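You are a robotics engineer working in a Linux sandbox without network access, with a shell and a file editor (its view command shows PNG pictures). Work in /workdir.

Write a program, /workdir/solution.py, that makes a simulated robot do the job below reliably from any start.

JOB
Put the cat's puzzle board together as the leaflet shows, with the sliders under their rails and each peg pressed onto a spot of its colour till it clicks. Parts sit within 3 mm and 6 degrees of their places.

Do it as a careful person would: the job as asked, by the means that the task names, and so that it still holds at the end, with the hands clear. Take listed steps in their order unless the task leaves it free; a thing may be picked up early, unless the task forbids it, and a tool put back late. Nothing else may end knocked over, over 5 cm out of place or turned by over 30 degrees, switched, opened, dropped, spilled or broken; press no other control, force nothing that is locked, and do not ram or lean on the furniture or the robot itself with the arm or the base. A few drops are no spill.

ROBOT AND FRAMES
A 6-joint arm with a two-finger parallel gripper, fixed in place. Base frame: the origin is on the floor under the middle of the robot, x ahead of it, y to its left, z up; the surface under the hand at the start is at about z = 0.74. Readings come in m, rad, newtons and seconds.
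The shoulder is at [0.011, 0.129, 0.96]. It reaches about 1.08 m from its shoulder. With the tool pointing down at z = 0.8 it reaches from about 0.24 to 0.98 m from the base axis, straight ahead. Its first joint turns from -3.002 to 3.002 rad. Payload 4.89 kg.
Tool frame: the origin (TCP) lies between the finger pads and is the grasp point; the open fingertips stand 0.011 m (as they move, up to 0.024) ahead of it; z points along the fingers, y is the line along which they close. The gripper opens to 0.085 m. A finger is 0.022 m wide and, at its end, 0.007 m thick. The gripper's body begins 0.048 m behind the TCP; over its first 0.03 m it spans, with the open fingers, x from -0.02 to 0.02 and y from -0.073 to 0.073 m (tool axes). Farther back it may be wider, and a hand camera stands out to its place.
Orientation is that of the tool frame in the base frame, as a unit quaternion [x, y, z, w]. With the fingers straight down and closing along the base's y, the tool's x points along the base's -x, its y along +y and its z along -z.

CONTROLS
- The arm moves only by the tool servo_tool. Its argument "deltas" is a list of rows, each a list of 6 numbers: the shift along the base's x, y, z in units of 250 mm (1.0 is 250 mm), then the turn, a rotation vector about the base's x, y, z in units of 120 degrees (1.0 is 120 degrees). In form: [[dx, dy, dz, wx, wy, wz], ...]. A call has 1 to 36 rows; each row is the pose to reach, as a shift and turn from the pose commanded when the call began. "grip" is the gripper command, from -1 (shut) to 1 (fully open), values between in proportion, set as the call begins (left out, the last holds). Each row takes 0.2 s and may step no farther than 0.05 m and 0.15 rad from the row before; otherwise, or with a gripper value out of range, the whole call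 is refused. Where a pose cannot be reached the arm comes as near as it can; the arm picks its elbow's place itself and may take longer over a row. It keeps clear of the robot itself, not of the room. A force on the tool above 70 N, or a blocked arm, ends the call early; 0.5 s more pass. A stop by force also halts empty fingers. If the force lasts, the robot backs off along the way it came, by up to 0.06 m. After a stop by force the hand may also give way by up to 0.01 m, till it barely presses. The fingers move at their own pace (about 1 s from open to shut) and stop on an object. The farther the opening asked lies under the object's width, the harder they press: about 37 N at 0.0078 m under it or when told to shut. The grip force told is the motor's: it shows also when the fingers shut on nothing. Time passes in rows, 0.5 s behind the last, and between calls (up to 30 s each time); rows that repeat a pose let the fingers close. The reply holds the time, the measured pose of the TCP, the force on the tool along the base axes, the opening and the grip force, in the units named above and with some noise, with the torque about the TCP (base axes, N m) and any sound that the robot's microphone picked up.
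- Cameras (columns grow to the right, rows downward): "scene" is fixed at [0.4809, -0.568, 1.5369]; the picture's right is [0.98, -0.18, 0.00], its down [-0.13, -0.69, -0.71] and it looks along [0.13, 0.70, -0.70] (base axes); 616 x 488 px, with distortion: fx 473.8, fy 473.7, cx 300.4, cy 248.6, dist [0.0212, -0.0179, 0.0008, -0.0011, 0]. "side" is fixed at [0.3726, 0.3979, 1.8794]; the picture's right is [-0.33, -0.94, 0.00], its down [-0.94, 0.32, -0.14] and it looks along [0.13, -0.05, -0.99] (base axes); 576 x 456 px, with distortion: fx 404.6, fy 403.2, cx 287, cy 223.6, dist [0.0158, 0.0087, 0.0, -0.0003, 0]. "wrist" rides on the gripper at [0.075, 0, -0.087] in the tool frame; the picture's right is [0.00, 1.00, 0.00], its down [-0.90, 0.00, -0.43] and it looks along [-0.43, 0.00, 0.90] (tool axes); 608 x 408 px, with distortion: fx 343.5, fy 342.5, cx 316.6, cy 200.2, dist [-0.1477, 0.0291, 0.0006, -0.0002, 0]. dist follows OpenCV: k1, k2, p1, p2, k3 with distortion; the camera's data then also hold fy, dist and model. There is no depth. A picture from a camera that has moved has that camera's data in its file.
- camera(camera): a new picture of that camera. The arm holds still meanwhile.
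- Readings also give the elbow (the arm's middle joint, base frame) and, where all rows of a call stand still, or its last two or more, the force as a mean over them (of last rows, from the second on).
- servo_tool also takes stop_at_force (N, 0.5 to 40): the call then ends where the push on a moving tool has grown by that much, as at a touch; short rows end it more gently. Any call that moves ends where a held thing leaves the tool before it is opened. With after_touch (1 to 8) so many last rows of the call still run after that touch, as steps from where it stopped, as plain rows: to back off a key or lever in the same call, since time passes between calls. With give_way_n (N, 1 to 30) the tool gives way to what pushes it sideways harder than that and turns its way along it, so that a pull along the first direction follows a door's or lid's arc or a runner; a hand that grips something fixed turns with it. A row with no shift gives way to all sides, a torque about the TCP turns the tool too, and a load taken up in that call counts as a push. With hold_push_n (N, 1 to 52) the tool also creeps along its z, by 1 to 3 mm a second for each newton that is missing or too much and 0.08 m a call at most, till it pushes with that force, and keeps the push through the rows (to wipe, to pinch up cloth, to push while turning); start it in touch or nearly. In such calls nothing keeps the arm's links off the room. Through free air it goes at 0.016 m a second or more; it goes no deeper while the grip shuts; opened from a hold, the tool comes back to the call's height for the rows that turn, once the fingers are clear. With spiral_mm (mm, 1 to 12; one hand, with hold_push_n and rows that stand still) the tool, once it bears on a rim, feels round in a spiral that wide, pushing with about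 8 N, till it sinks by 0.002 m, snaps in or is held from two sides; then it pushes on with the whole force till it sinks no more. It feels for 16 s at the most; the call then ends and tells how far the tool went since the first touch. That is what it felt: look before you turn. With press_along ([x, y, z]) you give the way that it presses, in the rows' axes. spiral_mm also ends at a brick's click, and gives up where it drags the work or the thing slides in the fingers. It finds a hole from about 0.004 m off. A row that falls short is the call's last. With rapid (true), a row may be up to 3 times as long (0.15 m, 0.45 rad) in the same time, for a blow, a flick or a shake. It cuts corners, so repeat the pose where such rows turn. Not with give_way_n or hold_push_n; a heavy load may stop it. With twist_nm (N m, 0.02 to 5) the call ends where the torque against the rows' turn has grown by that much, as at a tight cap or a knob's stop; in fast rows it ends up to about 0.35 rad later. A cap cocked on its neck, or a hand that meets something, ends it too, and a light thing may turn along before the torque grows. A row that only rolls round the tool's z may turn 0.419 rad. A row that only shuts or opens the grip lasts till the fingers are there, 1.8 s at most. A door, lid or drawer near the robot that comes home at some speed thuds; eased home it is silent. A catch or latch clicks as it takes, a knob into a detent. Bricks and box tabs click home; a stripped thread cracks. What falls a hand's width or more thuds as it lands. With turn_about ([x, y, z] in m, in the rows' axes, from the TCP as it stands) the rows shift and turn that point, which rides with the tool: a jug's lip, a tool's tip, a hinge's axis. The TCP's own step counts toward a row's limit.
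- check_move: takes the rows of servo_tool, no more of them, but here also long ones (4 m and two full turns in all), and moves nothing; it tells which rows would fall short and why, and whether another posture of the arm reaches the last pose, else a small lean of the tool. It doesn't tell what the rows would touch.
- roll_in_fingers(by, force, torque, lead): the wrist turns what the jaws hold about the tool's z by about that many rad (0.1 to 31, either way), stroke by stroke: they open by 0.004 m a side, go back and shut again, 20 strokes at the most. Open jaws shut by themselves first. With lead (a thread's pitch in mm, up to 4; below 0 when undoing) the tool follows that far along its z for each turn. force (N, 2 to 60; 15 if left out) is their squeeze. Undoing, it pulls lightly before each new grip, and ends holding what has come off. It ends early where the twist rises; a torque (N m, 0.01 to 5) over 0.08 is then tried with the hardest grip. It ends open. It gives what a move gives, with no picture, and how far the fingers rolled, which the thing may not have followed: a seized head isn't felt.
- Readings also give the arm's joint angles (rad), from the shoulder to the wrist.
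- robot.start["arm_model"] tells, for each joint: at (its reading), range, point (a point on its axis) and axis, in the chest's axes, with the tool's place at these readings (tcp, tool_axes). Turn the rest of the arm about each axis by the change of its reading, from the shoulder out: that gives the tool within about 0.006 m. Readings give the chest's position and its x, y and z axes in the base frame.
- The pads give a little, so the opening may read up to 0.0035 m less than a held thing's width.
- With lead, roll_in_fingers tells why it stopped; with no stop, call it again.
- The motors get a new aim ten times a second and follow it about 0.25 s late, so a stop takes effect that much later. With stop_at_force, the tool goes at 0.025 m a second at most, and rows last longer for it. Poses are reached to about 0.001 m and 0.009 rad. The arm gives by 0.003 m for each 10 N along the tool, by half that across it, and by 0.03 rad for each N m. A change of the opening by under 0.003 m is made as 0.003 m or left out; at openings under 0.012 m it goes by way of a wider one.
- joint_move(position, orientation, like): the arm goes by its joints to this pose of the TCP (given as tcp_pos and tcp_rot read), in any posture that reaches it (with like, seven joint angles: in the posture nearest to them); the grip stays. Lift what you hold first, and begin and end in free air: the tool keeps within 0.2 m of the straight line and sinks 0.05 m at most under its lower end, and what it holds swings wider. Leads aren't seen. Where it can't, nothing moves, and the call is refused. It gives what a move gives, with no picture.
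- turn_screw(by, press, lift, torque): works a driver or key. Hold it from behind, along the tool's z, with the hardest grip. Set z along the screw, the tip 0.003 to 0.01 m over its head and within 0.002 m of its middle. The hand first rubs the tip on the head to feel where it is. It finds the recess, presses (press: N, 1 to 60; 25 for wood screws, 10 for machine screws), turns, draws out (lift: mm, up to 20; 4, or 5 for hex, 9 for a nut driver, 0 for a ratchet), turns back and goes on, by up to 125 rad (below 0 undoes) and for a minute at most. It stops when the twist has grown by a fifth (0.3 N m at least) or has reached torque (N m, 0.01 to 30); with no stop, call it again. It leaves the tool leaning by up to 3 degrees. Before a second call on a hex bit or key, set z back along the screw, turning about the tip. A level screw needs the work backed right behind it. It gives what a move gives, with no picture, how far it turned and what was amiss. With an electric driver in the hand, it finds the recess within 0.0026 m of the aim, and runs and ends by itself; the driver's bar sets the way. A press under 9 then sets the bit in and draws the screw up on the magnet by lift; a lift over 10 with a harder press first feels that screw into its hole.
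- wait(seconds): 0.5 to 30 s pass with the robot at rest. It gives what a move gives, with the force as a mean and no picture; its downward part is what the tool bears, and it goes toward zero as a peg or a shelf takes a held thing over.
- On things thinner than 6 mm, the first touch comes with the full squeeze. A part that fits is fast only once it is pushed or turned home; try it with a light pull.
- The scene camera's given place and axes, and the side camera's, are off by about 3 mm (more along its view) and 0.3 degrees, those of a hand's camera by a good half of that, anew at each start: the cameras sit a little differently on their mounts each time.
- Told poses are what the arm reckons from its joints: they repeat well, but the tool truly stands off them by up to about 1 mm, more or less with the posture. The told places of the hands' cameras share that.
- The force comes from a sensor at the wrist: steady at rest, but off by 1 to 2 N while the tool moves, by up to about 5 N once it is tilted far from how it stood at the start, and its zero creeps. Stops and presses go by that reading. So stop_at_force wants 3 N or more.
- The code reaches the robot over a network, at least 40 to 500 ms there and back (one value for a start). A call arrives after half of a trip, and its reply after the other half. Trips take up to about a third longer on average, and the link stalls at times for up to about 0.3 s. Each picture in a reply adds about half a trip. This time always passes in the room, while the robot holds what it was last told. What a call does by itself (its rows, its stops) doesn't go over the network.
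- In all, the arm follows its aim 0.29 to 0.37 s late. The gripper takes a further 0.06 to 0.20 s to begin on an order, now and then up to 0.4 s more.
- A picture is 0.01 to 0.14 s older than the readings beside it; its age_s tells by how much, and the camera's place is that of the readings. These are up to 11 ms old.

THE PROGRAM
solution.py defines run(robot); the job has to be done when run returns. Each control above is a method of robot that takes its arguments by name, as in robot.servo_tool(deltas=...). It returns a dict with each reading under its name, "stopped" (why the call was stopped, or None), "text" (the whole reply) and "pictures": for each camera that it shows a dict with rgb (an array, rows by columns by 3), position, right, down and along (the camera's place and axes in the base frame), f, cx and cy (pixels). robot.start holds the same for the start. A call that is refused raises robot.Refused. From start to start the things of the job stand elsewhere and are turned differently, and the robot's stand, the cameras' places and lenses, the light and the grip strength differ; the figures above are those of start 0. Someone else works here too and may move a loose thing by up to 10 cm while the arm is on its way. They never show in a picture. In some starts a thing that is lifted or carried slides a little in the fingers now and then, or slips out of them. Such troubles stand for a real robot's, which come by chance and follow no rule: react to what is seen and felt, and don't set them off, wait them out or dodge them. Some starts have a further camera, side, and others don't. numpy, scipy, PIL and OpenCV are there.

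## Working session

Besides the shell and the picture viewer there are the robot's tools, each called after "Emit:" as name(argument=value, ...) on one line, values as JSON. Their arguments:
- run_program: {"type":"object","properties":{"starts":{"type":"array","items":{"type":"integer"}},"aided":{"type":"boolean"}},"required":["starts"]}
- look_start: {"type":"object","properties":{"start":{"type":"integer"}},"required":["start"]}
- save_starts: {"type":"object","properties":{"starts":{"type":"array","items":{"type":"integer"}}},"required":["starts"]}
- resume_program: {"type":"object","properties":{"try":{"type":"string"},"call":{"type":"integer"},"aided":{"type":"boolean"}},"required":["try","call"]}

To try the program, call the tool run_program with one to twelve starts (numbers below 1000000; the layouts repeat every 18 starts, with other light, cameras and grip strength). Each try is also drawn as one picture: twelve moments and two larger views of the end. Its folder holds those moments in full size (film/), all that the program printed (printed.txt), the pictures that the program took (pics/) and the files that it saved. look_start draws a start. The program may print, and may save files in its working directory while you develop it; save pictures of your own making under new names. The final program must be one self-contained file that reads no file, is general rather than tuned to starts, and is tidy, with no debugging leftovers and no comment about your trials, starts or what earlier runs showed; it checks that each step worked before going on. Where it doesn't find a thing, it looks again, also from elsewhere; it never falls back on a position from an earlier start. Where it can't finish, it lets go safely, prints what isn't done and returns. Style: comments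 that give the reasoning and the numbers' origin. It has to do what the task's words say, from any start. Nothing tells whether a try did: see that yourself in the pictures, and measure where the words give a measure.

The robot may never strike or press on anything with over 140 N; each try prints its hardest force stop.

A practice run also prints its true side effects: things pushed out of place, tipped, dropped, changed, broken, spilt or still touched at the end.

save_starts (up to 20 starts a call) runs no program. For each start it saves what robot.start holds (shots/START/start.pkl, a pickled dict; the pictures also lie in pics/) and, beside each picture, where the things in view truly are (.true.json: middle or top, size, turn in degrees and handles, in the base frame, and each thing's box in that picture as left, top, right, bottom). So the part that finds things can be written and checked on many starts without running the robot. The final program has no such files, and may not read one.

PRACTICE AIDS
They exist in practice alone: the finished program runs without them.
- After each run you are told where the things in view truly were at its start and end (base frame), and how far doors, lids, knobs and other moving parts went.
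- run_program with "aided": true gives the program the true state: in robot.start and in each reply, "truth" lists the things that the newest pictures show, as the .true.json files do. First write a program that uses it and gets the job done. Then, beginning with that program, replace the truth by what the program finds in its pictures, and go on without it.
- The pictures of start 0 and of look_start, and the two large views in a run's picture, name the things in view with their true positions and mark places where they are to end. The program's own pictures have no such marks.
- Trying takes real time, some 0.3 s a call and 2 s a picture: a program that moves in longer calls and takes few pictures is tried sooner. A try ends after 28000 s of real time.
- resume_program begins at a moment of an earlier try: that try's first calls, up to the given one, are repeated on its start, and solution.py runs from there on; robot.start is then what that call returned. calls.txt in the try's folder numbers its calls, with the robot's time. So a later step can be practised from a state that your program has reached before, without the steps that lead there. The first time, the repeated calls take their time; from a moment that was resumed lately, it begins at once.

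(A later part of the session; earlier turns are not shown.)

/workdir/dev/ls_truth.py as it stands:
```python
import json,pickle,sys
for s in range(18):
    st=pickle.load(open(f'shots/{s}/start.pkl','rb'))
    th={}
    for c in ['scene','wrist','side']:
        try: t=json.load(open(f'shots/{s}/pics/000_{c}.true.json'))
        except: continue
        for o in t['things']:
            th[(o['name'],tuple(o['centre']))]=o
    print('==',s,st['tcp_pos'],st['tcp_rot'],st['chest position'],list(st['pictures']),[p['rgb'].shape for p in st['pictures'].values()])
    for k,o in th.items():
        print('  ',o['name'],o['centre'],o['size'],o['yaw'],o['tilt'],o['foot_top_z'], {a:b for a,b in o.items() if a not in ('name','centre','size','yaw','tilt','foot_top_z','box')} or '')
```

View /workdir/dev/v/scenes0.png

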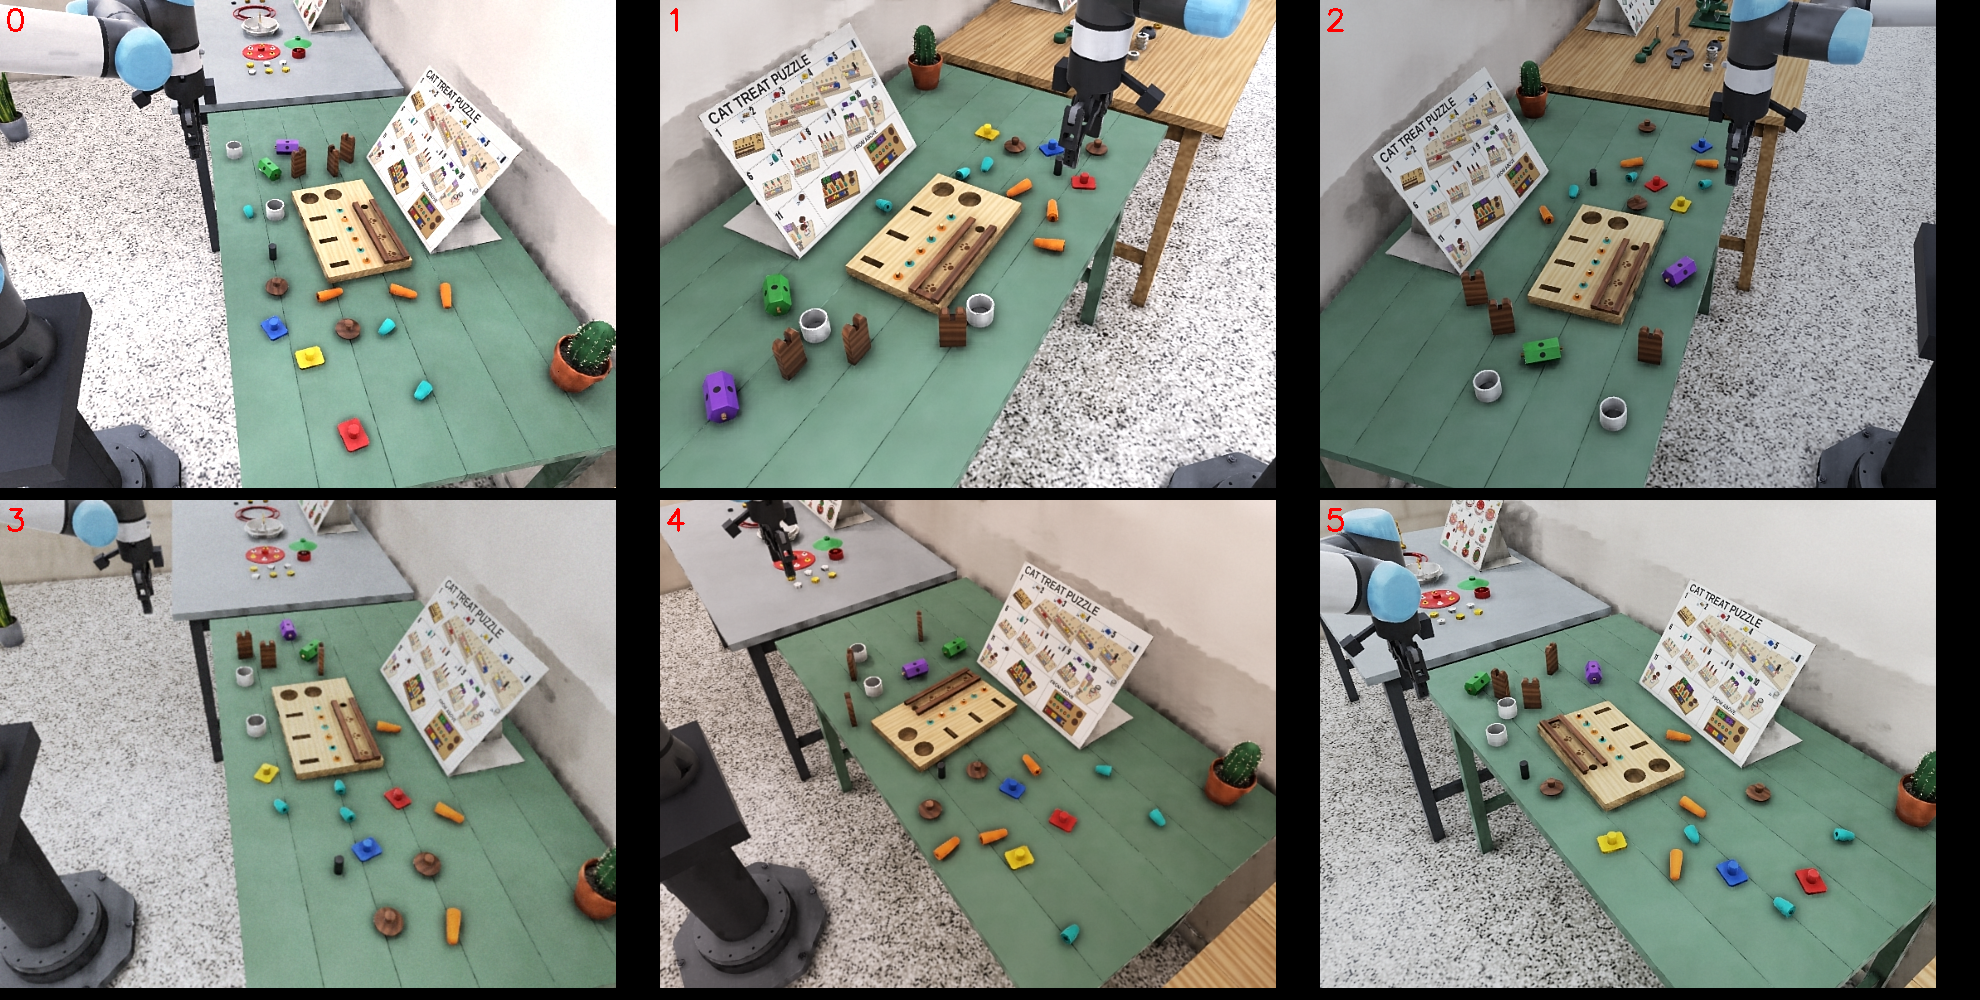

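View /workdir/dev/v/scenes1.png

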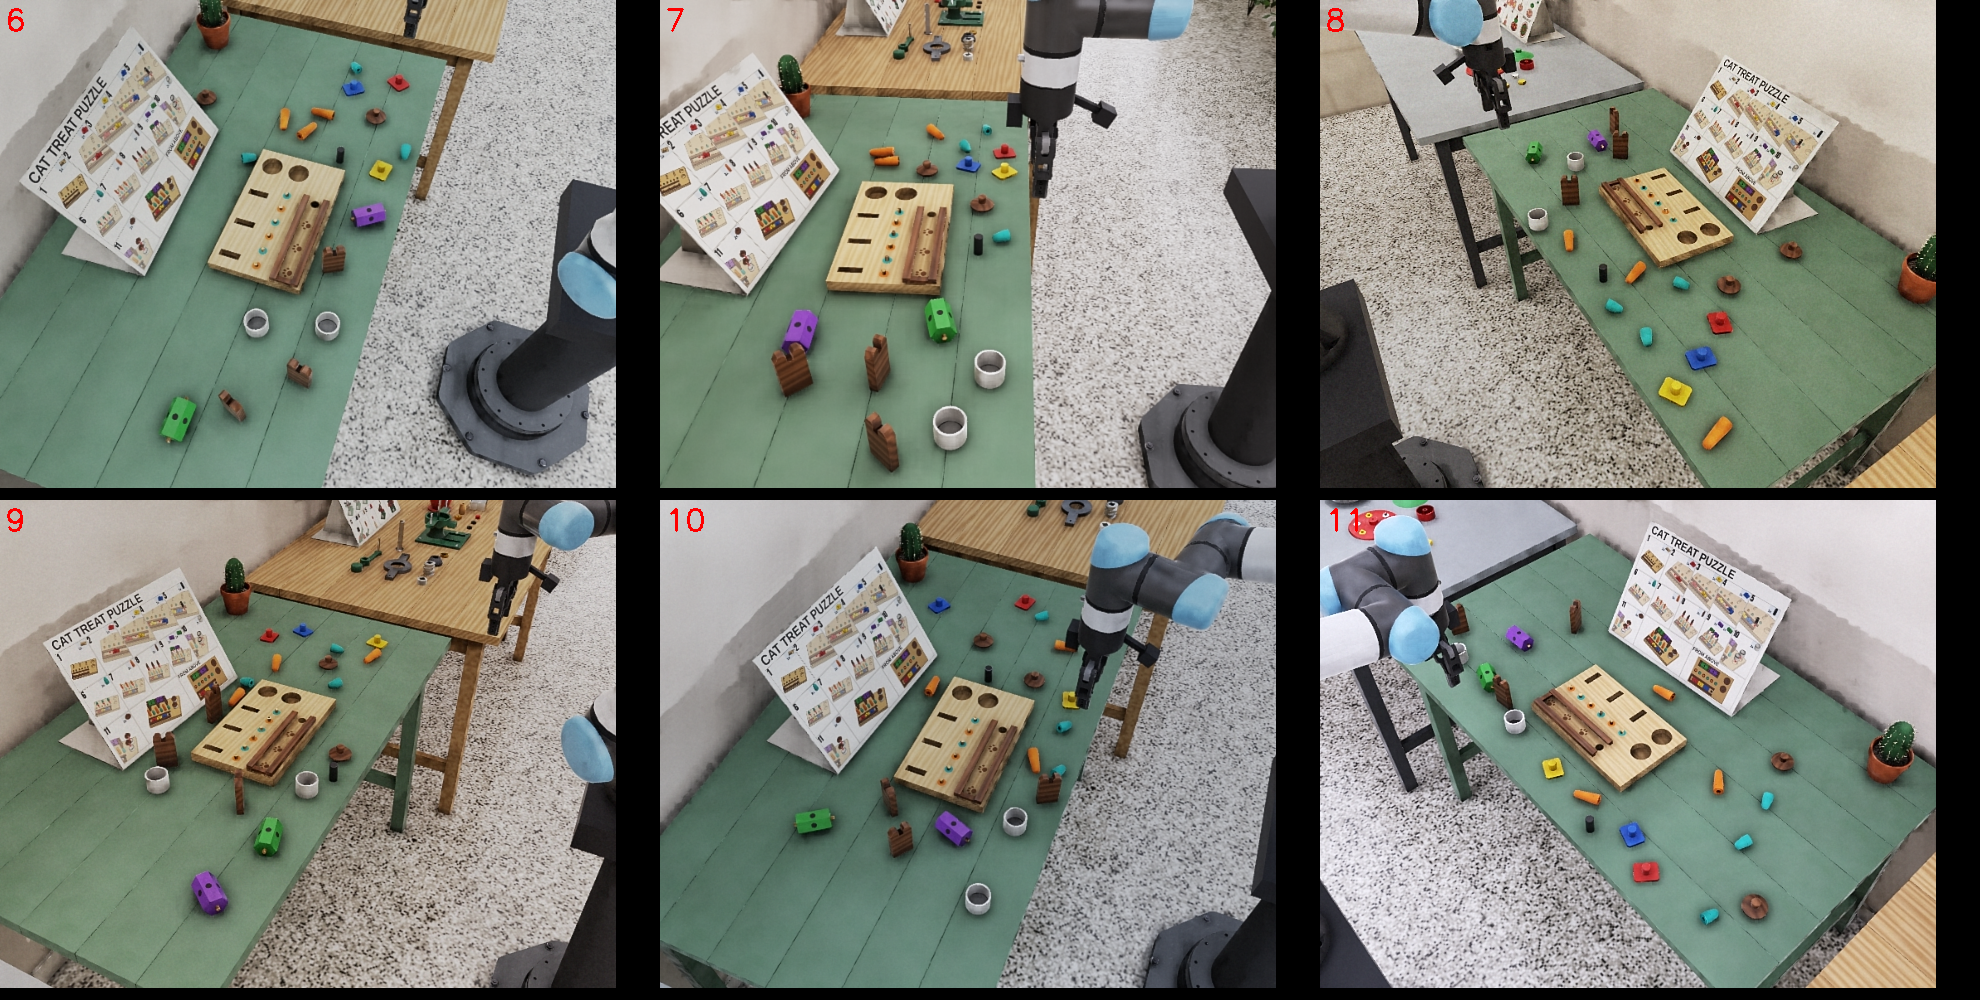

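View /workdir/dev/v/scenes2.png

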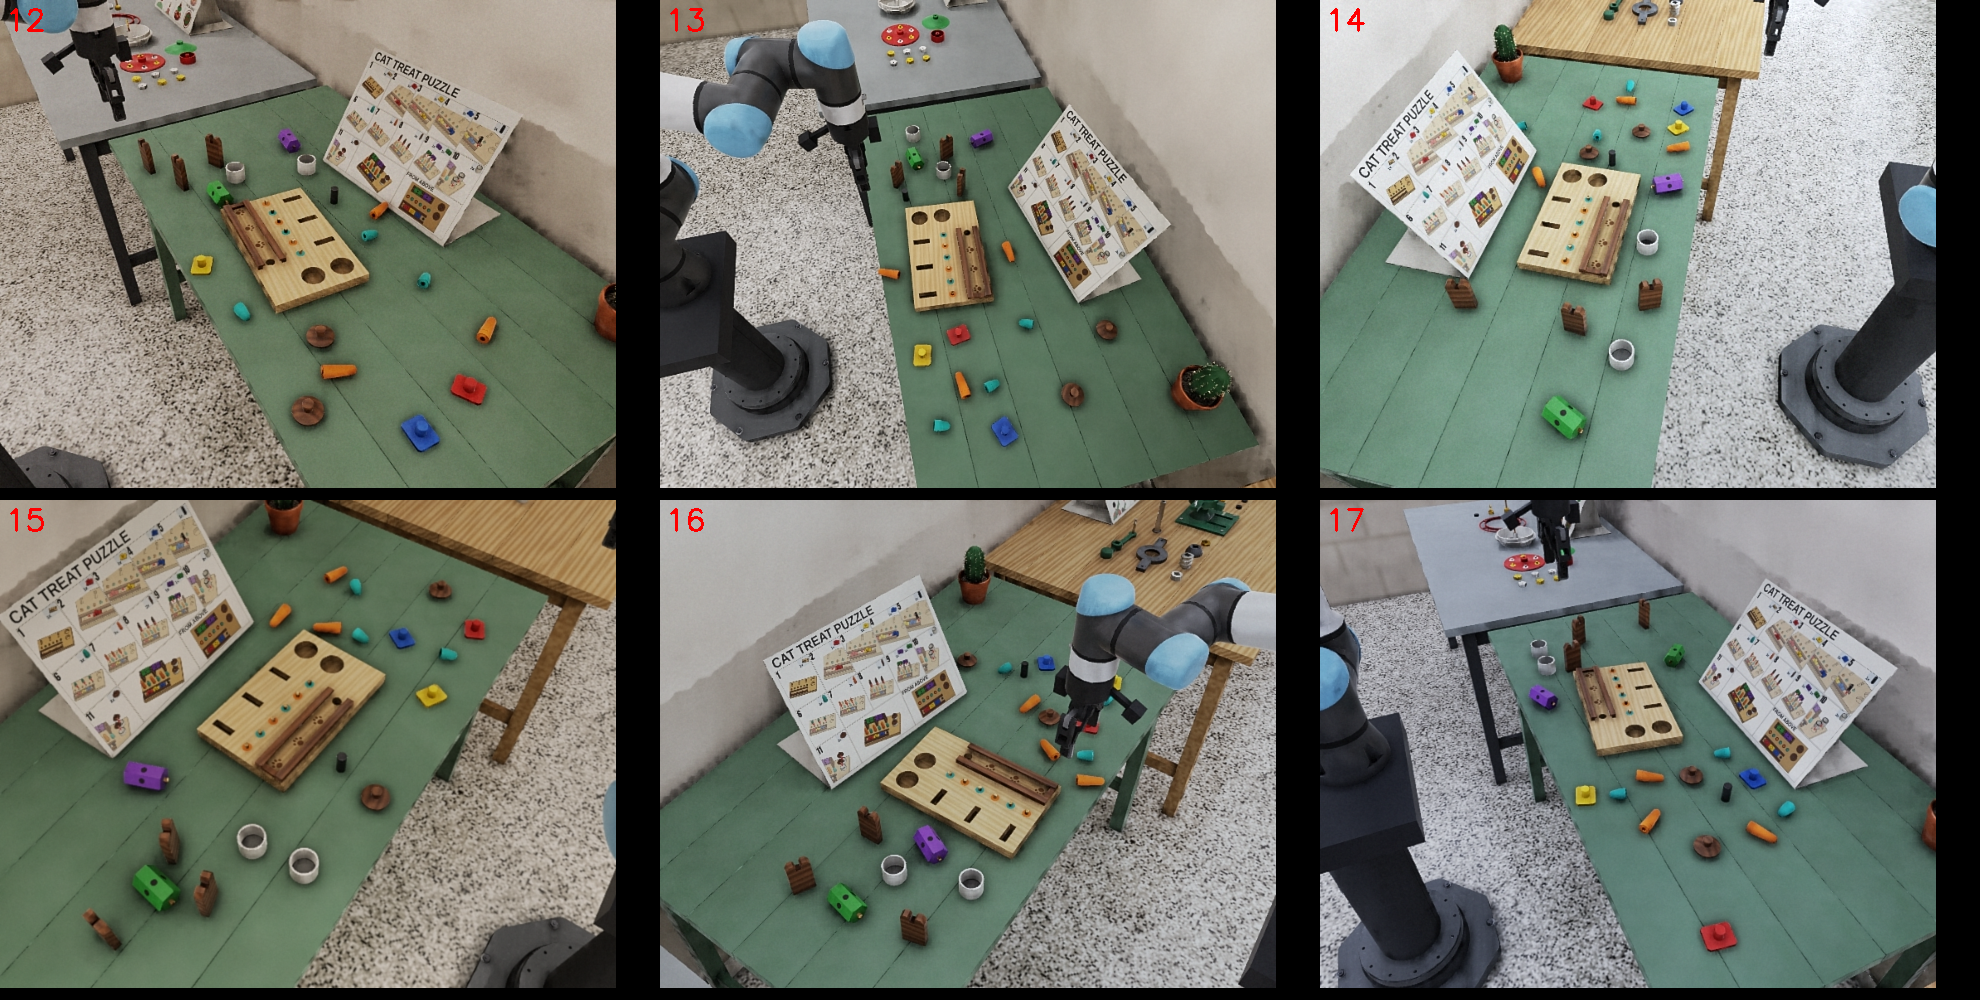

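```bash
cd /workdir; cat > dev/geo.py <<'E'
import numpy as np, cv2, pickle, json
def K(c): return np.array([[c['f'],0,c['cx']],[0,c.get('fy',c['f']),c['cy']],[0,0,1.]])
def Rc(c):
    R=np.array([c['right'],c['down'],c['along']],float).T
    u,_,vt=np.linalg.svd(R); return u@vt
def rays(c,px):
    px=np.asarray(px,float).reshape(-1,1,2)
    n=cv2.undistortPointsIter(px,K(c),np.array(c.get('dist',[0]*5),float),None,None,(3,30,1e-9)).reshape(-1,2)
    d=np.c_[n,np.ones(len(n))]@Rc(c).T
    return d/np.linalg.norm(d,axis=1)[:,None]
def onz(c,px,z):
    d=rays(c,px); p=np.array(c['position'])
    return p+d*((z-p[2])/d[:,2])[:,None]
def proj(c,P):
    P=np.asarray(P,float).reshape(-1,3)
    q=(P-np.array(c['position']))@Rc(c)
    x=q[:,0]/q[:,2];y=q[:,1]/q[:,2]
    k1,k2,p1,p2,k3=c.get('dist',[0]*5)
    r=x*x+y*y; g=1+k1*r+k2*r*r+k3*r**3
    xd=x*g+2*p1*x*y+p2*(r+2*x*x); yd=y*g+p1*(r+2*y*y)+2*p2*x*y
    return np.c_[c['f']*xd+c['cx'],c.get('fy',c['f'])*yd+c['cy']]
def tri(cs,pxs):
    A=np.zeros((3,3));b=np.zeros(3)
    for c,p in zip(cs,pxs):
        d=rays(c,p)[0];M=np.eye(3)-np.outer(d,d);A+=M;b+=M@np.array(c['position'])
    return np.linalg.solve(A,b)
def start(s): return pickle.load(open(f'/workdir/shots/{s}/start.pkl','rb'))
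E
cd dev; python3 -c "
from geo import *
p=start(0)['pictures']
a,b=p['scene'],p['side']
print(tri([a,b],[(429,67),(115,27)]),tri([a,b],[(367,157),(160,133)]),tri([a,b],[(431,252),(303,84)]))
print(onz(a,[(367,157),(431,252),(501,238),(204,113),(386,97),(240,480),(615,440),(582,385)],0.74))
"; python3 ls_truth.py | awk '/^  /' | python3 -c "
import sys,re,numpy as np
P=[]
for l in sys.stdin:
    m=re.match(r'\s*(.*?) \[(.*?)\]',l); c=eval(m.group(2)); P.append((np.hypot(c[0],c[1]),m.group(1),c))
P.sort()
print(P[:5]);print(*P[-25:],sep='\n')
"
```

```text
[1.05075843 0.58327052 1.00275761] [0.9125667  0.61236357 0.71511479] [0.92294632 0.15859458 0.73818361]
[[ 0.89675446  0.57526521  0.74      ]
 [ 0.93313468  0.16012629  0.74      ]
 [ 1.11971323  0.17481312  0.74      ]
 [ 0.43017392  0.92964094  0.74      ]
 [ 1.06940659  0.92698758  0.74      ]
 [ 0.43828871 -0.27186957  0.74      ]
 [ 1.06928564 -0.32365571  0.74      ]
 [ 1.07588473 -0.22039863  0.74      ]]
[]
Traceback (most recent call last):
  File "/workdir/dev/ls_truth.py", line 3, in <module>
    st=pickle.load(open(f'shots/{s}/start.pkl','rb'))
                   ~~~~^^^^^^^^^^^^^^^^^^^^^^^^^^^^^
FileNotFoundError: [Errno 2] No such file or directory: 'shots/0/start.pkl'
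```

```bash
cd /workdir; python3 dev/ls_truth.py | awk '/^  /' | python3 -c "
import sys,re,numpy as np
P=[]
for l in sys.stdin:
    m=re.match(r'\s*(.*?) \[(.*?)\]',l); c=eval(m.group(2)); P.append((round(float(np.hypot(c[0],c[1])),3),m.group(1),c))
P.sort()
print(P[:5]);print(*P[-25:],sep='\n')
"
cat > dev/xlib.py <<'E'
import numpy as np, cv2, pickle, time
from scipy.spatial.transform import Rotation as Rot
def unit(v): v=np.asarray(v,float); return v/np.linalg.norm(v)
def rz(a): return Rot.from_rotvec([0,0,a]).as_matrix()
def rv(v): return Rot.from_rotvec(v).as_matrix()
DOWN=np.diag([-1.,1,-1])
CAMP=np.array([0.075,0,-0.087]); CAMR=np.array([[0,1,0],[-0.9025,0,-0.4308],[-0.4308,0,0.9025]]).T
class X:
    def __init__(s,robot):
        s.r=robot; s.last=robot.start; s.p=np.array(s.last['tcp_pos'],float); s.R=Rot.from_quat(s.last['tcp_rot']).as_matrix(); s.n=0; s.pics=[]
    def sync(s):
        s.p=np.array(s.last['tcp_pos'],float); s.R=Rot.from_quat(s.last['tcp_rot']).as_matrix()
    def rows(s,p,R,step=0.045,ang=0.14):
        dp=np.asarray(p)-s.p; w=Rot.from_matrix(R@s.R.T).as_rotvec()
        n=int(max(1,np.ceil(np.linalg.norm(dp)/step),np.ceil(np.linalg.norm(w)/ang)))
        return [list(np.r_[dp*k/n/0.25,w*k/n/(2*np.pi/3)]) for k in range(1,n+1)]
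    def go(s,p=None,R=None,step=0.045,ang=0.14,hold=0,say=False,**kw):
        p=s.p if p is None else np.asarray(p,float); R=s.R if R is None else R
        while True:
            rows=s.rows(p,R,step,ang); done=len(rows)+hold<=36
            rows=rows+[rows[-1]]*hold if done else rows[:30]
            s.last=s.r.servo_tool(deltas=[[float(x) for x in r] for r in rows],**kw)
            if say: print(s.last['text'])
            if s.last['stopped']:
                print('STOP',s.last['stopped']); s.sync(); return s.last
            s.p=s.p+np.array(rows[-1][:3])*0.25; s.R=rv(np.array(rows[-1][3:])*2*np.pi/3)@s.R
            if done: return s.last
    def grip(s,w,hold=1,**kw):
        return s.go(grip=float(np.clip(w/0.085*2-1,-1,1)),hold=hold,**kw)
    def pic(s,cam='wrist',tag=''):
        r=s.r.camera(camera=cam); c=dict(r['pictures'][cam]); c['tag']=tag; c['tcp']=r.get('tcp_pos'); c['rot']=r.get('tcp_rot'); c['opening']=r.get('opening'); s.pics.append(c); return c
    def save(s): pickle.dump(s.pics,open('pics.pkl','wb'))
    def campose(s,target,along,dist,right):
        a=unit(along); r=unit(np.asarray(right)-a*np.dot(a,right)); d=np.cross(a,r)
        R=np.c_[r,d,a]@CAMR.T; u,_,vt=np.linalg.svd(R); R=u@vt
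        return np.asarray(target)-a*dist-R@CAMP,R
E
cat > dev/x1.py <<'E'
def run(robot):
    x=X(robot)
    BL=np.array([0.897,0.575,0.74]);BR=np.array([0.933,0.160,0.74])
    u=unit(BR-BL); h=np.array([-u[1],u[0],0]); v=h*0.5+np.array([0,0,0.866]); n=np.cross(v,u)
    print(u,v,n)
    x.go(x.p+[0,0,0.05],say=True)
    print(x.last.keys())
    for (a,b,d) in [(0.21,0.10,0.40),(0.07,0.19,0.2),(0.21,0.19,0.2),(0.35,0.19,0.2),(0.35,0.1,0.21),(0.21,0.1,0.21),(0.07,0.1,0.21),(0.07,0.04,0.23),(0.21,0.04,0.23),(0.35,0.04,0.23)]:
        p,R=x.campose(BL+u*a+v*b,n,d,-u)
        R=R
        p,R=x.campose(BL+u*a+v*b,n,d,-u)
        print(p,R[:,2])
        x.go(p,R,hold=1)
        print(x.last['tcp_pos'],x.last['joint angles'],x.last['ft_force'])
        x.pic()
    print(x.last['text'])
    x.save()
E
cat dev/xlib.py dev/x1.py > solution.py
python3 -c "
exec(open('dev/xlib.py').read())
BL=np.array([0.897,0.575,0.74]);BR=np.array([0.933,0.160,0.74])
u=unit(BR-BL); h=np.array([-u[1],u[0],0]); v=h*0.5+np.array([0,0,0.866]); n=np.cross(v,u)
print(u,v,n)
for (a,b,d) in [(0.21,0.10,0.40),(0.07,0.19,0.2),(0.21,0.19,0.2),(0.35,0.19,0.2),(0.35,0.1,0.21),(0.21,0.1,0.21),(0.07,0.1,0.21),(0.07,0.04,0.23),(0.21,0.04,0.23),(0.35,0.04,0.23)]:
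    p,R=X.campose(None,BL+u*a+v*b,n,d,-u); print(p,R[:,2],p+R@CAMP)
"
```

```text
[(0.488, 'notched upright', (0.487, -0.026, 0.782)), (0.506, 'purple treat drum', (0.494, 0.11, 0.759)), (0.534, 'blue slider', (0.534, 0.01, 0.753)), (0.534, 'yellow slider', (0.481, -0.232, 0.753)), (0.559, 'purple treat drum', (0.559, -0.011, 0.759))]
(1.011, 'tall orange peg', (1.01, 0.039, 0.75))
(1.012, 'notched upright', (0.833, 0.574, 0.782))
(1.012, 'notched upright', (0.941, 0.373, 0.782))
(1.012, 'notched upright', (0.972, 0.281, 0.782))
(1.019, 'cup cover', (0.948, -0.375, 0.755))
(1.026, 'short teal peg', (0.891, -0.509, 0.75))
(1.034, 'cup cover', (0.912, -0.488, 0.755))
(1.038, 'green treat drum', (0.988, 0.317, 0.759))
(1.042, 'green treat drum', (0.971, 0.377, 0.759))
(1.043, 'blue slider', (0.975, -0.371, 0.753))
(1.051, 'cup cover', (1.026, -0.228, 0.755))
(1.053, 'notched upright', (1.023, 0.248, 0.782))
(1.057, 'cup cover', (1.013, -0.302, 0.755))
(1.061, 'notched upright', (0.959, 0.455, 0.782))
(1.068, 'notched upright', (1.003, 0.366, 0.782))
(1.068, 'purple treat drum', (0.903, 0.57, 0.759))
(1.07, 'notched upright', (1.013, 0.344, 0.782))
(1.071, 'cup cover', (1.045, -0.236, 0.755))
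(1.076, 'notched upright', (0.913, 0.569, 0.782))
(1.086, 'red slider', (1.044, -0.3, 0.753))
(1.095, 'purple treat drum', (0.988, 0.471, 0.759))
(1.103, 'cup cover', (1.064, -0.289, 0.755))
(1.115, 'cup cover', (1.053, -0.366, 0.755))
(1.116, 'blue slider', (1.039, -0.406, 0.753))
(1.12, 'short teal peg', (1.099, -0.216, 0.75))
[ 0.08642243 -0.99625858  0.        ] [0.49812929 0.04321122 0.866     ] [ 0.86275993  0.07484183 -0.5       ]
[0.73051222 0.34976904 0.99735144] [ 0.56403239  0.04892811 -0.82430183] [0.61985007 0.34016943 1.0266044 ]
[0.9358005  0.50810294 0.97528924] [ 0.56403239  0.04892811 -0.82430183] [0.82513835 0.49850334 1.0045422 ]
[0.94789964 0.36862674 0.97528924] [ 0.56403239  0.04892811 -0.82430183] [0.83723749 0.35902713 1.0045422 ]
[0.95999878 0.22915054 0.97528924] [ 0.56403239  0.04892811 -0.82430183] [0.84933663 0.21955093 1.0045422 ]
[0.90653936 0.2245131  0.90234935] [ 0.56403239  0.04892811 -0.82430183] [0.79587721 0.21491349 0.93160231]
[0.89444022 0.3639893  0.90234935] [ 0.56403239  0.04892811 -0.82430183] [0.78377807 0.35438969 0.93160231]
[0.88234108 0.5034655  0.90234935] [ 0.56403239  0.04892811 -0.82430183] [0.77167893 0.49386589 0.93160231]
[0.83519774 0.49937596 0.86038957] [ 0.56403239  0.04892811 -0.82430183] [0.72453559 0.48977635 0.88964253]
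[0.84729688 0.35989976 0.86038957] [ 0.56403239  0.04892811 -0.82430183] [0.73663473 0.35030015 0.88964253]
[0.85939602 0.22042355 0.86038957] [ 0.56403239  0.04892811 -0.82430183] [0.74873387 0.21082395 0.88964253]
```

Emit:
run_program(starts=[0])

```text
start 0: the program ran to its end; ended at 27 s after 21 calls; force stops 0; side effects: none; picture: runs/002_start0/film.png
truly, at the start (base frame, m): puzzle board middle [0.756, 0.275, 0.758], turned 95.0 degrees; red slider middle [0.635, -0.235, 0.753], turned 100.0 degrees; yellow slider middle [0.592, -0.073, 0.753], turned -174.0 degrees; blue slider middle [0.534, 0.01, 0.753], turned 111.0 degrees; stop pin middle [0.561, 0.211, 0.761], turned -42.0 degrees; notched upright middle [0.777, 0.518, 0.782], turned 13.0 degrees; notched upright middle [0.833, 0.574, 0.782], turned -147.0 degrees; notched upright middle [0.681, 0.526, 0.782], turned -60.0 degrees; green treat drum middle [0.6, 0.543, 0.759], turned -66.0 degrees; purple treat drum middle [0.668, 0.645, 0.759], turned -11.0 degrees; treat cup middle [0.589, 0.363, 0.758], turned -66.0 degrees; cup cover middle [0.681, -0.024, 0.755], turned -8.0 degrees; treat cup middle [0.511, 0.659, 0.758], turned -171.0 degrees; cup cover middle [0.556, 0.115, 0.755], turned -109.0 degrees; tall orange peg middle [0.824, 0.049, 0.75], turned -28.0 degrees; short teal peg middle [0.777, -0.183, 0.75], turned -145.0 degrees
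truly, at the end (base frame, m): puzzle board middle [0.756, 0.275, 0.758], turned 95.0 degrees; red slider middle [0.635, -0.235, 0.753], turned 100.0 degrees; yellow slider middle [0.592, -0.073, 0.753], turned -174.0 degrees; blue slider middle [0.534, 0.01, 0.753], turned 111.0 degrees; stop pin middle [0.561, 0.211, 0.761], turned -42.0 degrees; notched upright middle [0.777, 0.518, 0.782], turned 13.0 degrees; notched upright middle [0.833, 0.574, 0.782], turned -147.0 degrees; notched upright middle [0.681, 0.526, 0.782], turned -60.0 degrees; green treat drum middle [0.6, 0.543, 0.759], turned -66.0 degrees; purple treat drum middle [0.668, 0.645, 0.759], turned -11.0 degrees; treat cup middle [0.589, 0.363, 0.758], turned -66.0 degrees; cup cover middle [0.681, -0.024, 0.755], turned -8.0 degrees; treat cup middle [0.511, 0.659, 0.758], turned -171.0 degrees; cup cover middle [0.556, 0.115, 0.755], turned -109.0 degrees; tall orange peg middle [0.824, 0.049, 0.75], turned -28.0 degrees; short teal peg middle [0.777, -0.183, 0.75], turned -145.0 degrees
35, 1.571, 0.365]
elbow: [0.0149, -0.01, 1.3829]
joints allow a turn about the tool's z of: [2.618, -3.316]
chest position: [-0.0001, -0.0001, 0.96]
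chest axes: [[1.0, 0.0, 0.0], [0.0, 1.0, 0.0], [0.0, 0.0, 1.0]]
dict_keys(['stopped', 'text', 'time', 'tcp_pos', 'tcp_rot', 'ft_force', 'wrist_torque', 'opening', 'finger_force', 'joint angles', 'elbow', "joints allow a turn about the tool's z of", 'chest position', 'chest axes', 'pictures'])
[0.73051222 0.34976904 0.99735144] [ 0.56403239  0.04892811 -0.82430183]
[0.73, 0.3499, 0.9975] [0.351, 0.475, 0.0, 1.618, 2.679, 1.719, 0.216] [0.9, -0.1, 3.1]
[0.9358005  0.50810294 0.97528924] [ 0.56403239  0.04892811 -0.82430183]
[0.9352, 0.5084, 0.9752] [0.44, 1.265, 0.0, 0.223, 2.059, 1.768, 0.291] [1.3, 0.2, 2.9]
[0.94789964 0.36862674 0.97528924] [ 0.56403239  0.04892811 -0.82430183]
[0.9478, 0.3686, 0.9755] [0.281, 0.983, 0.0, 0.787, 2.361, 1.681, 0.157] [0.8, 0.3, 2.4]
[0.95999878 0.22915054 0.97528924] [ 0.56403239  0.04892811 -0.82430183]
[0.9601, 0.2294, 0.9747] [0.108, 0.873, 0.0, 0.998, 2.471, 1.583, 0.014] [1.4, -0.3, 3.2]
[0.90653936 0.2245131  0.90234935] [ 0.56403239  0.04892811 -0.82430183]
[0.9059, 0.2243, 0.9025] [0.108, 0.822, 0.0, 1.297, 2.721, 1.583, 0.016] [0.5, -0.4, 3.3]
[0.89444022 0.3639893  0.90234935] [ 0.56403239  0.04892811 -0.82430183]
[0.8941, 0.3642, 0.9023] [0.295, 0.911, 0.0, 1.121, 2.623, 1.688, 0.169] [1.2, 0.0, 2.6]
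[0.88234108 0.5034655  0.90234935] [ 0.56403239  0.04892811 -0.82430183]
[0.8818, 0.5036, 0.9022] [0.463, 1.075, 0.0, 0.792, 2.435, 1.78, 0.311] [1.2, -0.7, 2.6]
[0.83519774 0.49937596 0.86038957] [ 0.56403239  0.04892811 -0.82430183]
[0.8349, 0.4997, 0.86] [0.485, 1.009, 0.0, 1.04, 2.615, 1.792, 0.33] [1.0, -0.8, 2.8]
[0.84729688 0.35989976 0.86038957] [ 0.56403239  0.04892811 -0.82430183]
[0.8475, 0.3597, 0.8605] [0.309, 0.871, 0.0, 1.326, 2.787, 1.695, 0.18] [0.9, 0.1, 2.1]
[0.85939602 0.22042355 0.86038957] [ 0.56403239  0.04892811 -0.82430183]
[0.8589, 0.2205, 0.8602] [0.112, 0.791, 0.0, 1.492, 2.883, 1.585, 0.016] [1.5, -0.1, 2.9]
time: 26.4
tcp_pos: [0.8589, 0.2205, 0.8602]
tcp_rot: [-0.043, 0.954, 0.013, 0.296]
ft_force: [1.5, -0.1, 2.9]
wrist_torque: [0.04, 0.41, 0.02]
opening: 0.0852
finger_force: 0.0
joint angles: [0.112, 0.791, 0.0, 1.492, 2.883, 1.585, 0.016]
elbow: [0.36, 0.0399, 1.259]
joints allow a turn about the tool's z of: [2.967, -2.967]
chest position: [-0.0001, -0.0001, 0.96]
chest axes: [[1.0, -0.0001, 0.0], [0.0001, 1.0, 0.0], [0.0, 0.0, 1.0]]
```

```bash
cd /workdir; ls runs/002_start0 runs/002_start0/pics; cat runs/002_start0/calls.txt | head -8; cd dev; python3 -c "
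from geo import *
P=pickle.load(open('../runs/002_start0/pics.pkl','rb'))
def unit(v): return v/np.linalg.norm(v)
ims=[cv2.resize(c['rgb'][::-1,::-1,::-1],None,fx=1.5,fy=1.5,interpolation=cv2.INTER_CUBIC) for c in P]
cv2.imwrite('v/l0.png',np.vstack([np.hstack([ims[0],ims[1]]),np.hstack([ims[2],ims[3]])]))
cv2.imwrite('v/l1.png',np.vstack([np.hstack([ims[6],ims[5]]),np.hstack([ims[4],ims[9]])]))
"
```

```text
runs/002_start0:
calls.txt
film
film.png
pics
pics.pkl
printed.txt
solution.py

runs/002_start0/pics:
000_scene.json
000_scene.png
000_side.json
000_side.png
000_wrist.json
000_wrist.png
003_wrist.json
003_wrist.png
006_wrist.json
006_wrist.png
008_wrist.json
008_wrist.png
010_wrist.json
010_wrist.png
013_wrist.json
013_wrist.png
015_wrist.json
015_wrist.png
018_wrist.json
018_wrist.png
020_wrist.json
020_wrist.png
022_wrist.json
022_wrist.png
025_wrist.json
025_wrist.png
1 1.2 s servo_tool
2 4.0 s servo_tool
3 4.3 s camera
4 7.0 s servo_tool
5 7.3 s camera
6 9.4 s servo_tool
7 9.8 s camera
8 11.9 s servo_tool
```

View /workdir/dev/v/l0.png

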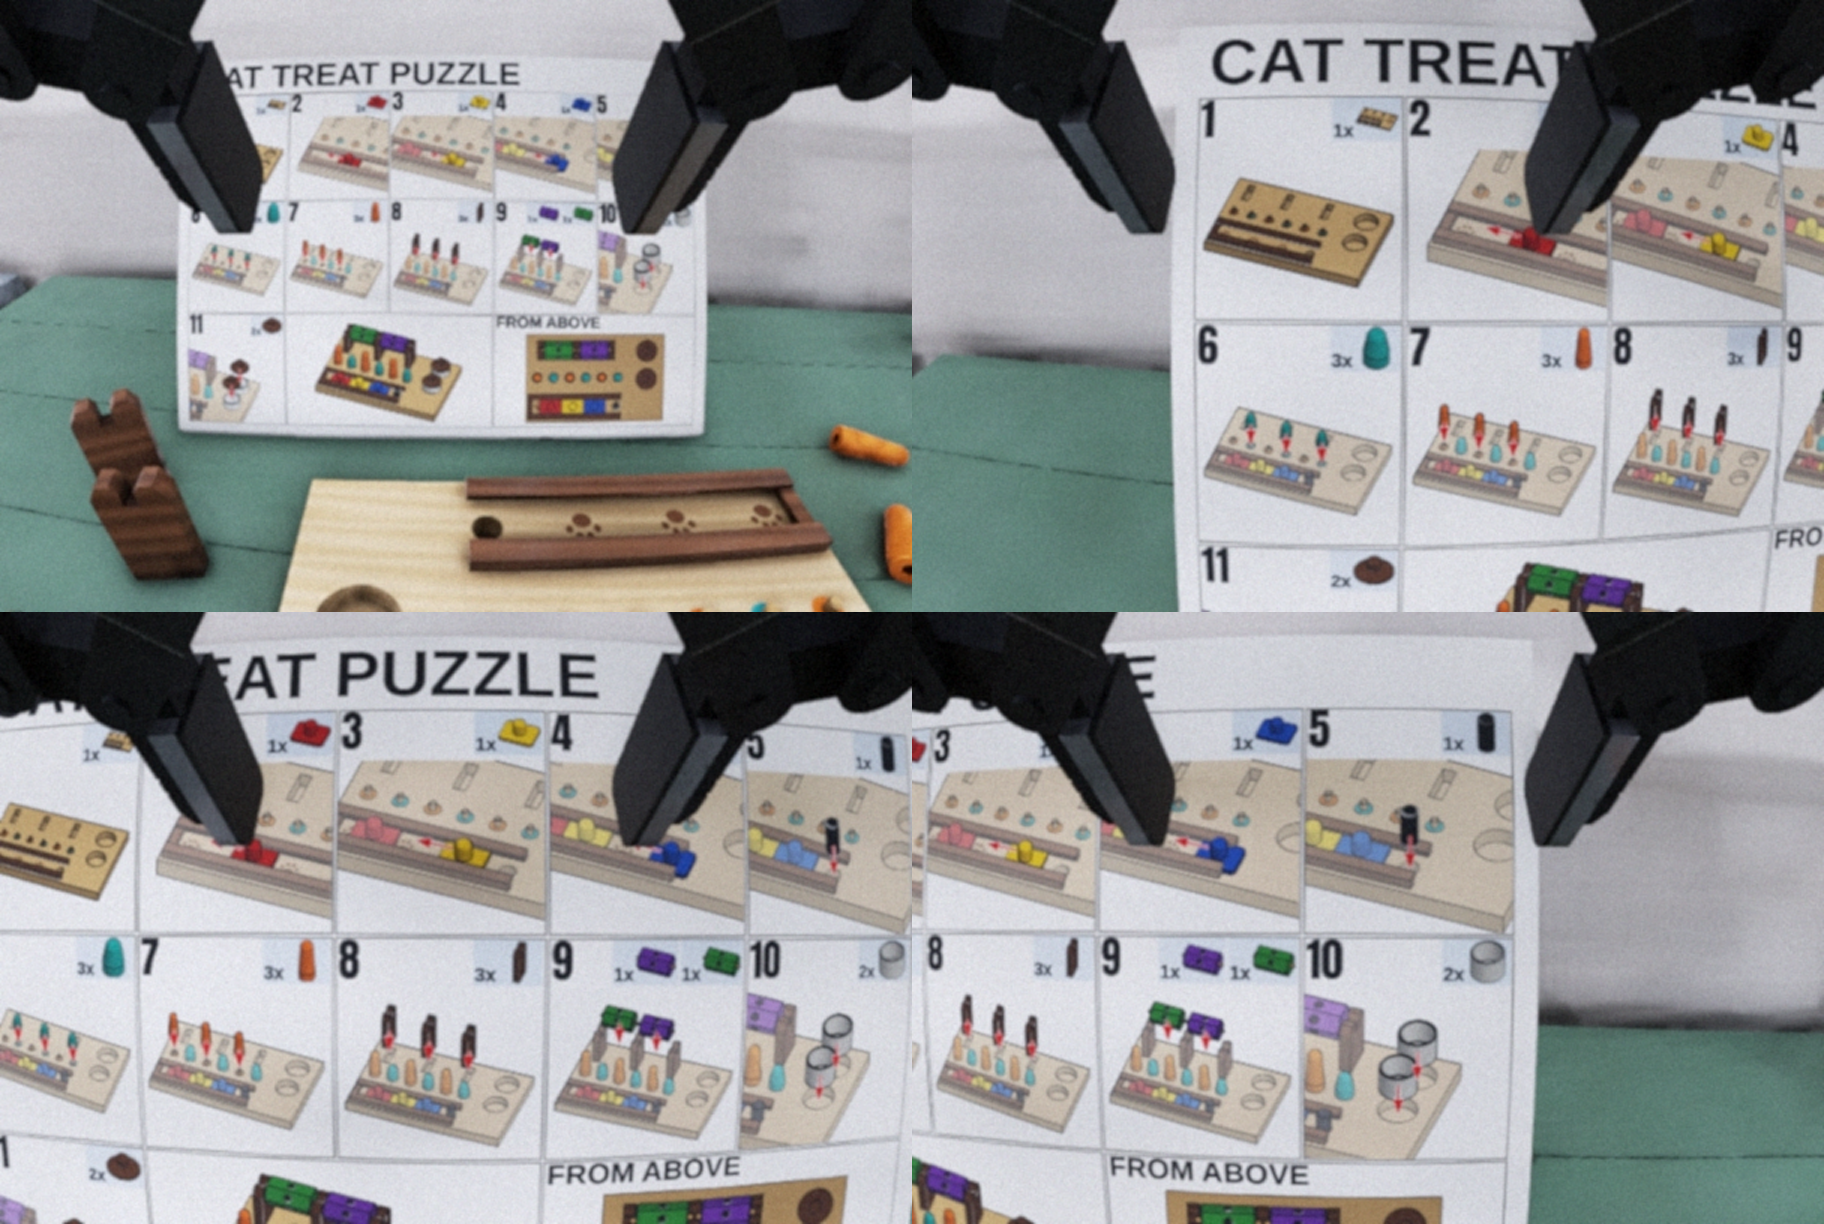

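```bash
cd /workdir/dev; python3 -c "
from geo import *
P=pickle.load(open('../runs/002_start0/pics.pkl','rb'))
ims=[cv2.resize(c['rgb'][::-1,::-1,::-1][90:300,100:520],None,fx=2.2,fy=2.2,interpolation=cv2.INTER_CUBIC) for c in P]
cv2.imwrite('v/l1.png',np.vstack([np.hstack([ims[7],ims[8]]),np.hstack([ims[4],ims[9]])]))
"
```

```text
(no output)
```

View /workdir/dev/v/l1.png

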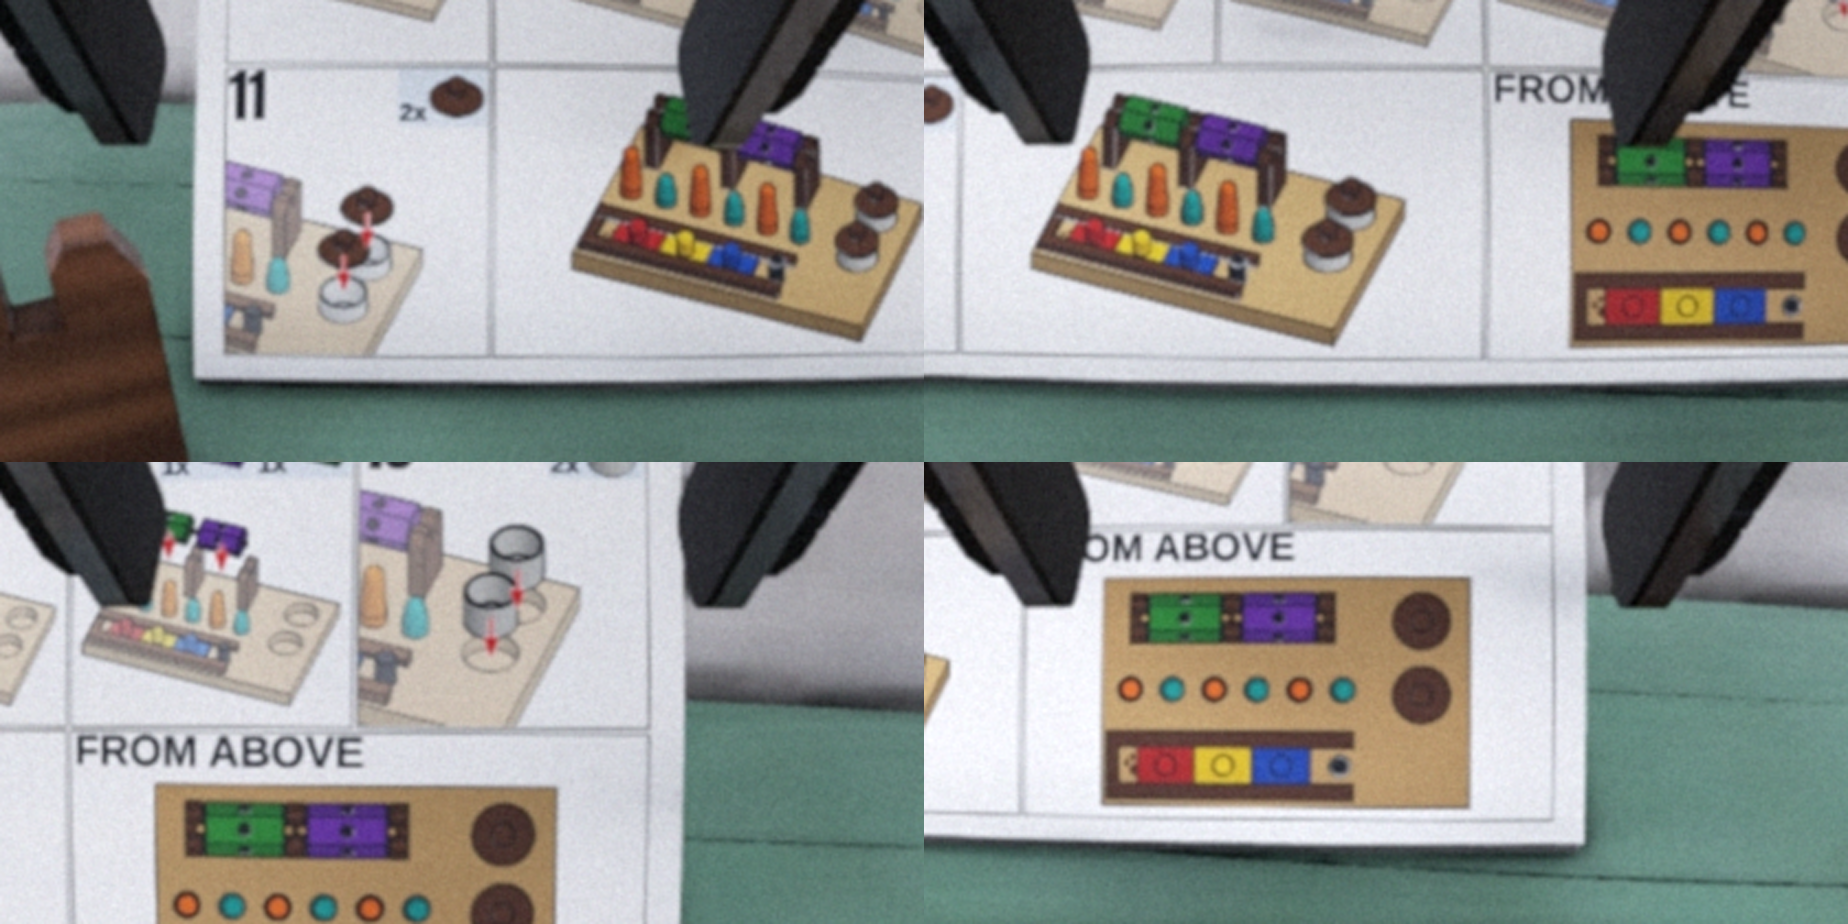

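```bash
cd /workdir; cat > dev/x2.py <<'E'
def run(robot):
    x=X(robot)
    print(len(robot.start['truth']) , robot.start['truth'][:2])
    def view(tag,t,az,el,d):
        az=np.radians(az);el=np.radians(el)
        a=np.array([np.cos(az)*np.cos(el),np.sin(az)*np.cos(el),-np.sin(el)])
        p,R=x.campose(t,a,d,[-np.sin(az),np.cos(az),0])
        if np.linalg.norm(p-x.p)>0.1 and x.p[2]<0.87: x.go([x.p[0],x.p[1],0.88])
        if np.linalg.norm(p[:2]-x.p[:2])>0.1: x.go([p[0],p[1],max(p[2],0.88)],R)
        x.go(p,R,hold=1)
        r=robot.camera(camera='wrist'); c=dict(r['pictures']['wrist']); c['tag']=tag; c['tcp']=r['tcp_pos']; c['rot']=r['tcp_rot']; c['truth']=r['truth']; x.pics.append(c)
    B=np.array([0.756,0.275,0.76])
    view('board',B+[0.02,0,0],5,80,0.30)
    view('board',B+[0.0,0,0],-85,80,0.40)
    view('board',B+[0.0,0,0],95,70,0.40)
    for dy in (-0.1,0,0.1):
        view('board',B+[0.07,dy,0],5,85,0.17)
    for dy in (0.1,0,-0.1):
        view('board',B+[-0.03,dy,0],5,85,0.17)
    view('board',B+[0.06,0.04,0],-85,45,0.17)
    view('board',B+[0.06,-0.12,0],-85,45,0.17)
    view('board',B+[0.0,-0.03,0],5,35,0.2)
    for tag,t,azs in [('upright',[0.681,0.526,0.79],[-60,30]),('drum',[0.6,0.543,0.76],[-66,24]),('cup',[0.589,0.363,0.76],[0]),('teal',[0.52,0.375,0.75],[0,-80,80]),('pin',[0.561,0.211,0.76],[0]),('cover',[0.556,0.115,0.755],[0]),('slider',[0.592,-0.073,0.75],[6,-84]),('orange',[0.824,0.049,0.75],[0,-80,80])]:
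        d=0.18 if tag in('upright','drum') else 0.16
        view(tag,t,azs[0],90,d)
        for az in azs: view(tag,t,az,40,d+0.02)
    x.go(x.p+[0,0,0.1])
    x.save()
E
cat dev/xlib.py dev/x2.py > solution.py; cd dev;  python3 -c "
from geo import *
p=start(0)['pictures']
print(onz(p['scene'],[(249,211),(329,294),(446,294),(386,326)],0.75))"
```

```text
[[ 0.52312383  0.37856707  0.75      ]
 [ 0.66284997  0.0697982   0.75      ]
 [ 0.91083081  0.02371116  0.75      ]
 [ 0.75751548 -0.03361853  0.75      ]]
```

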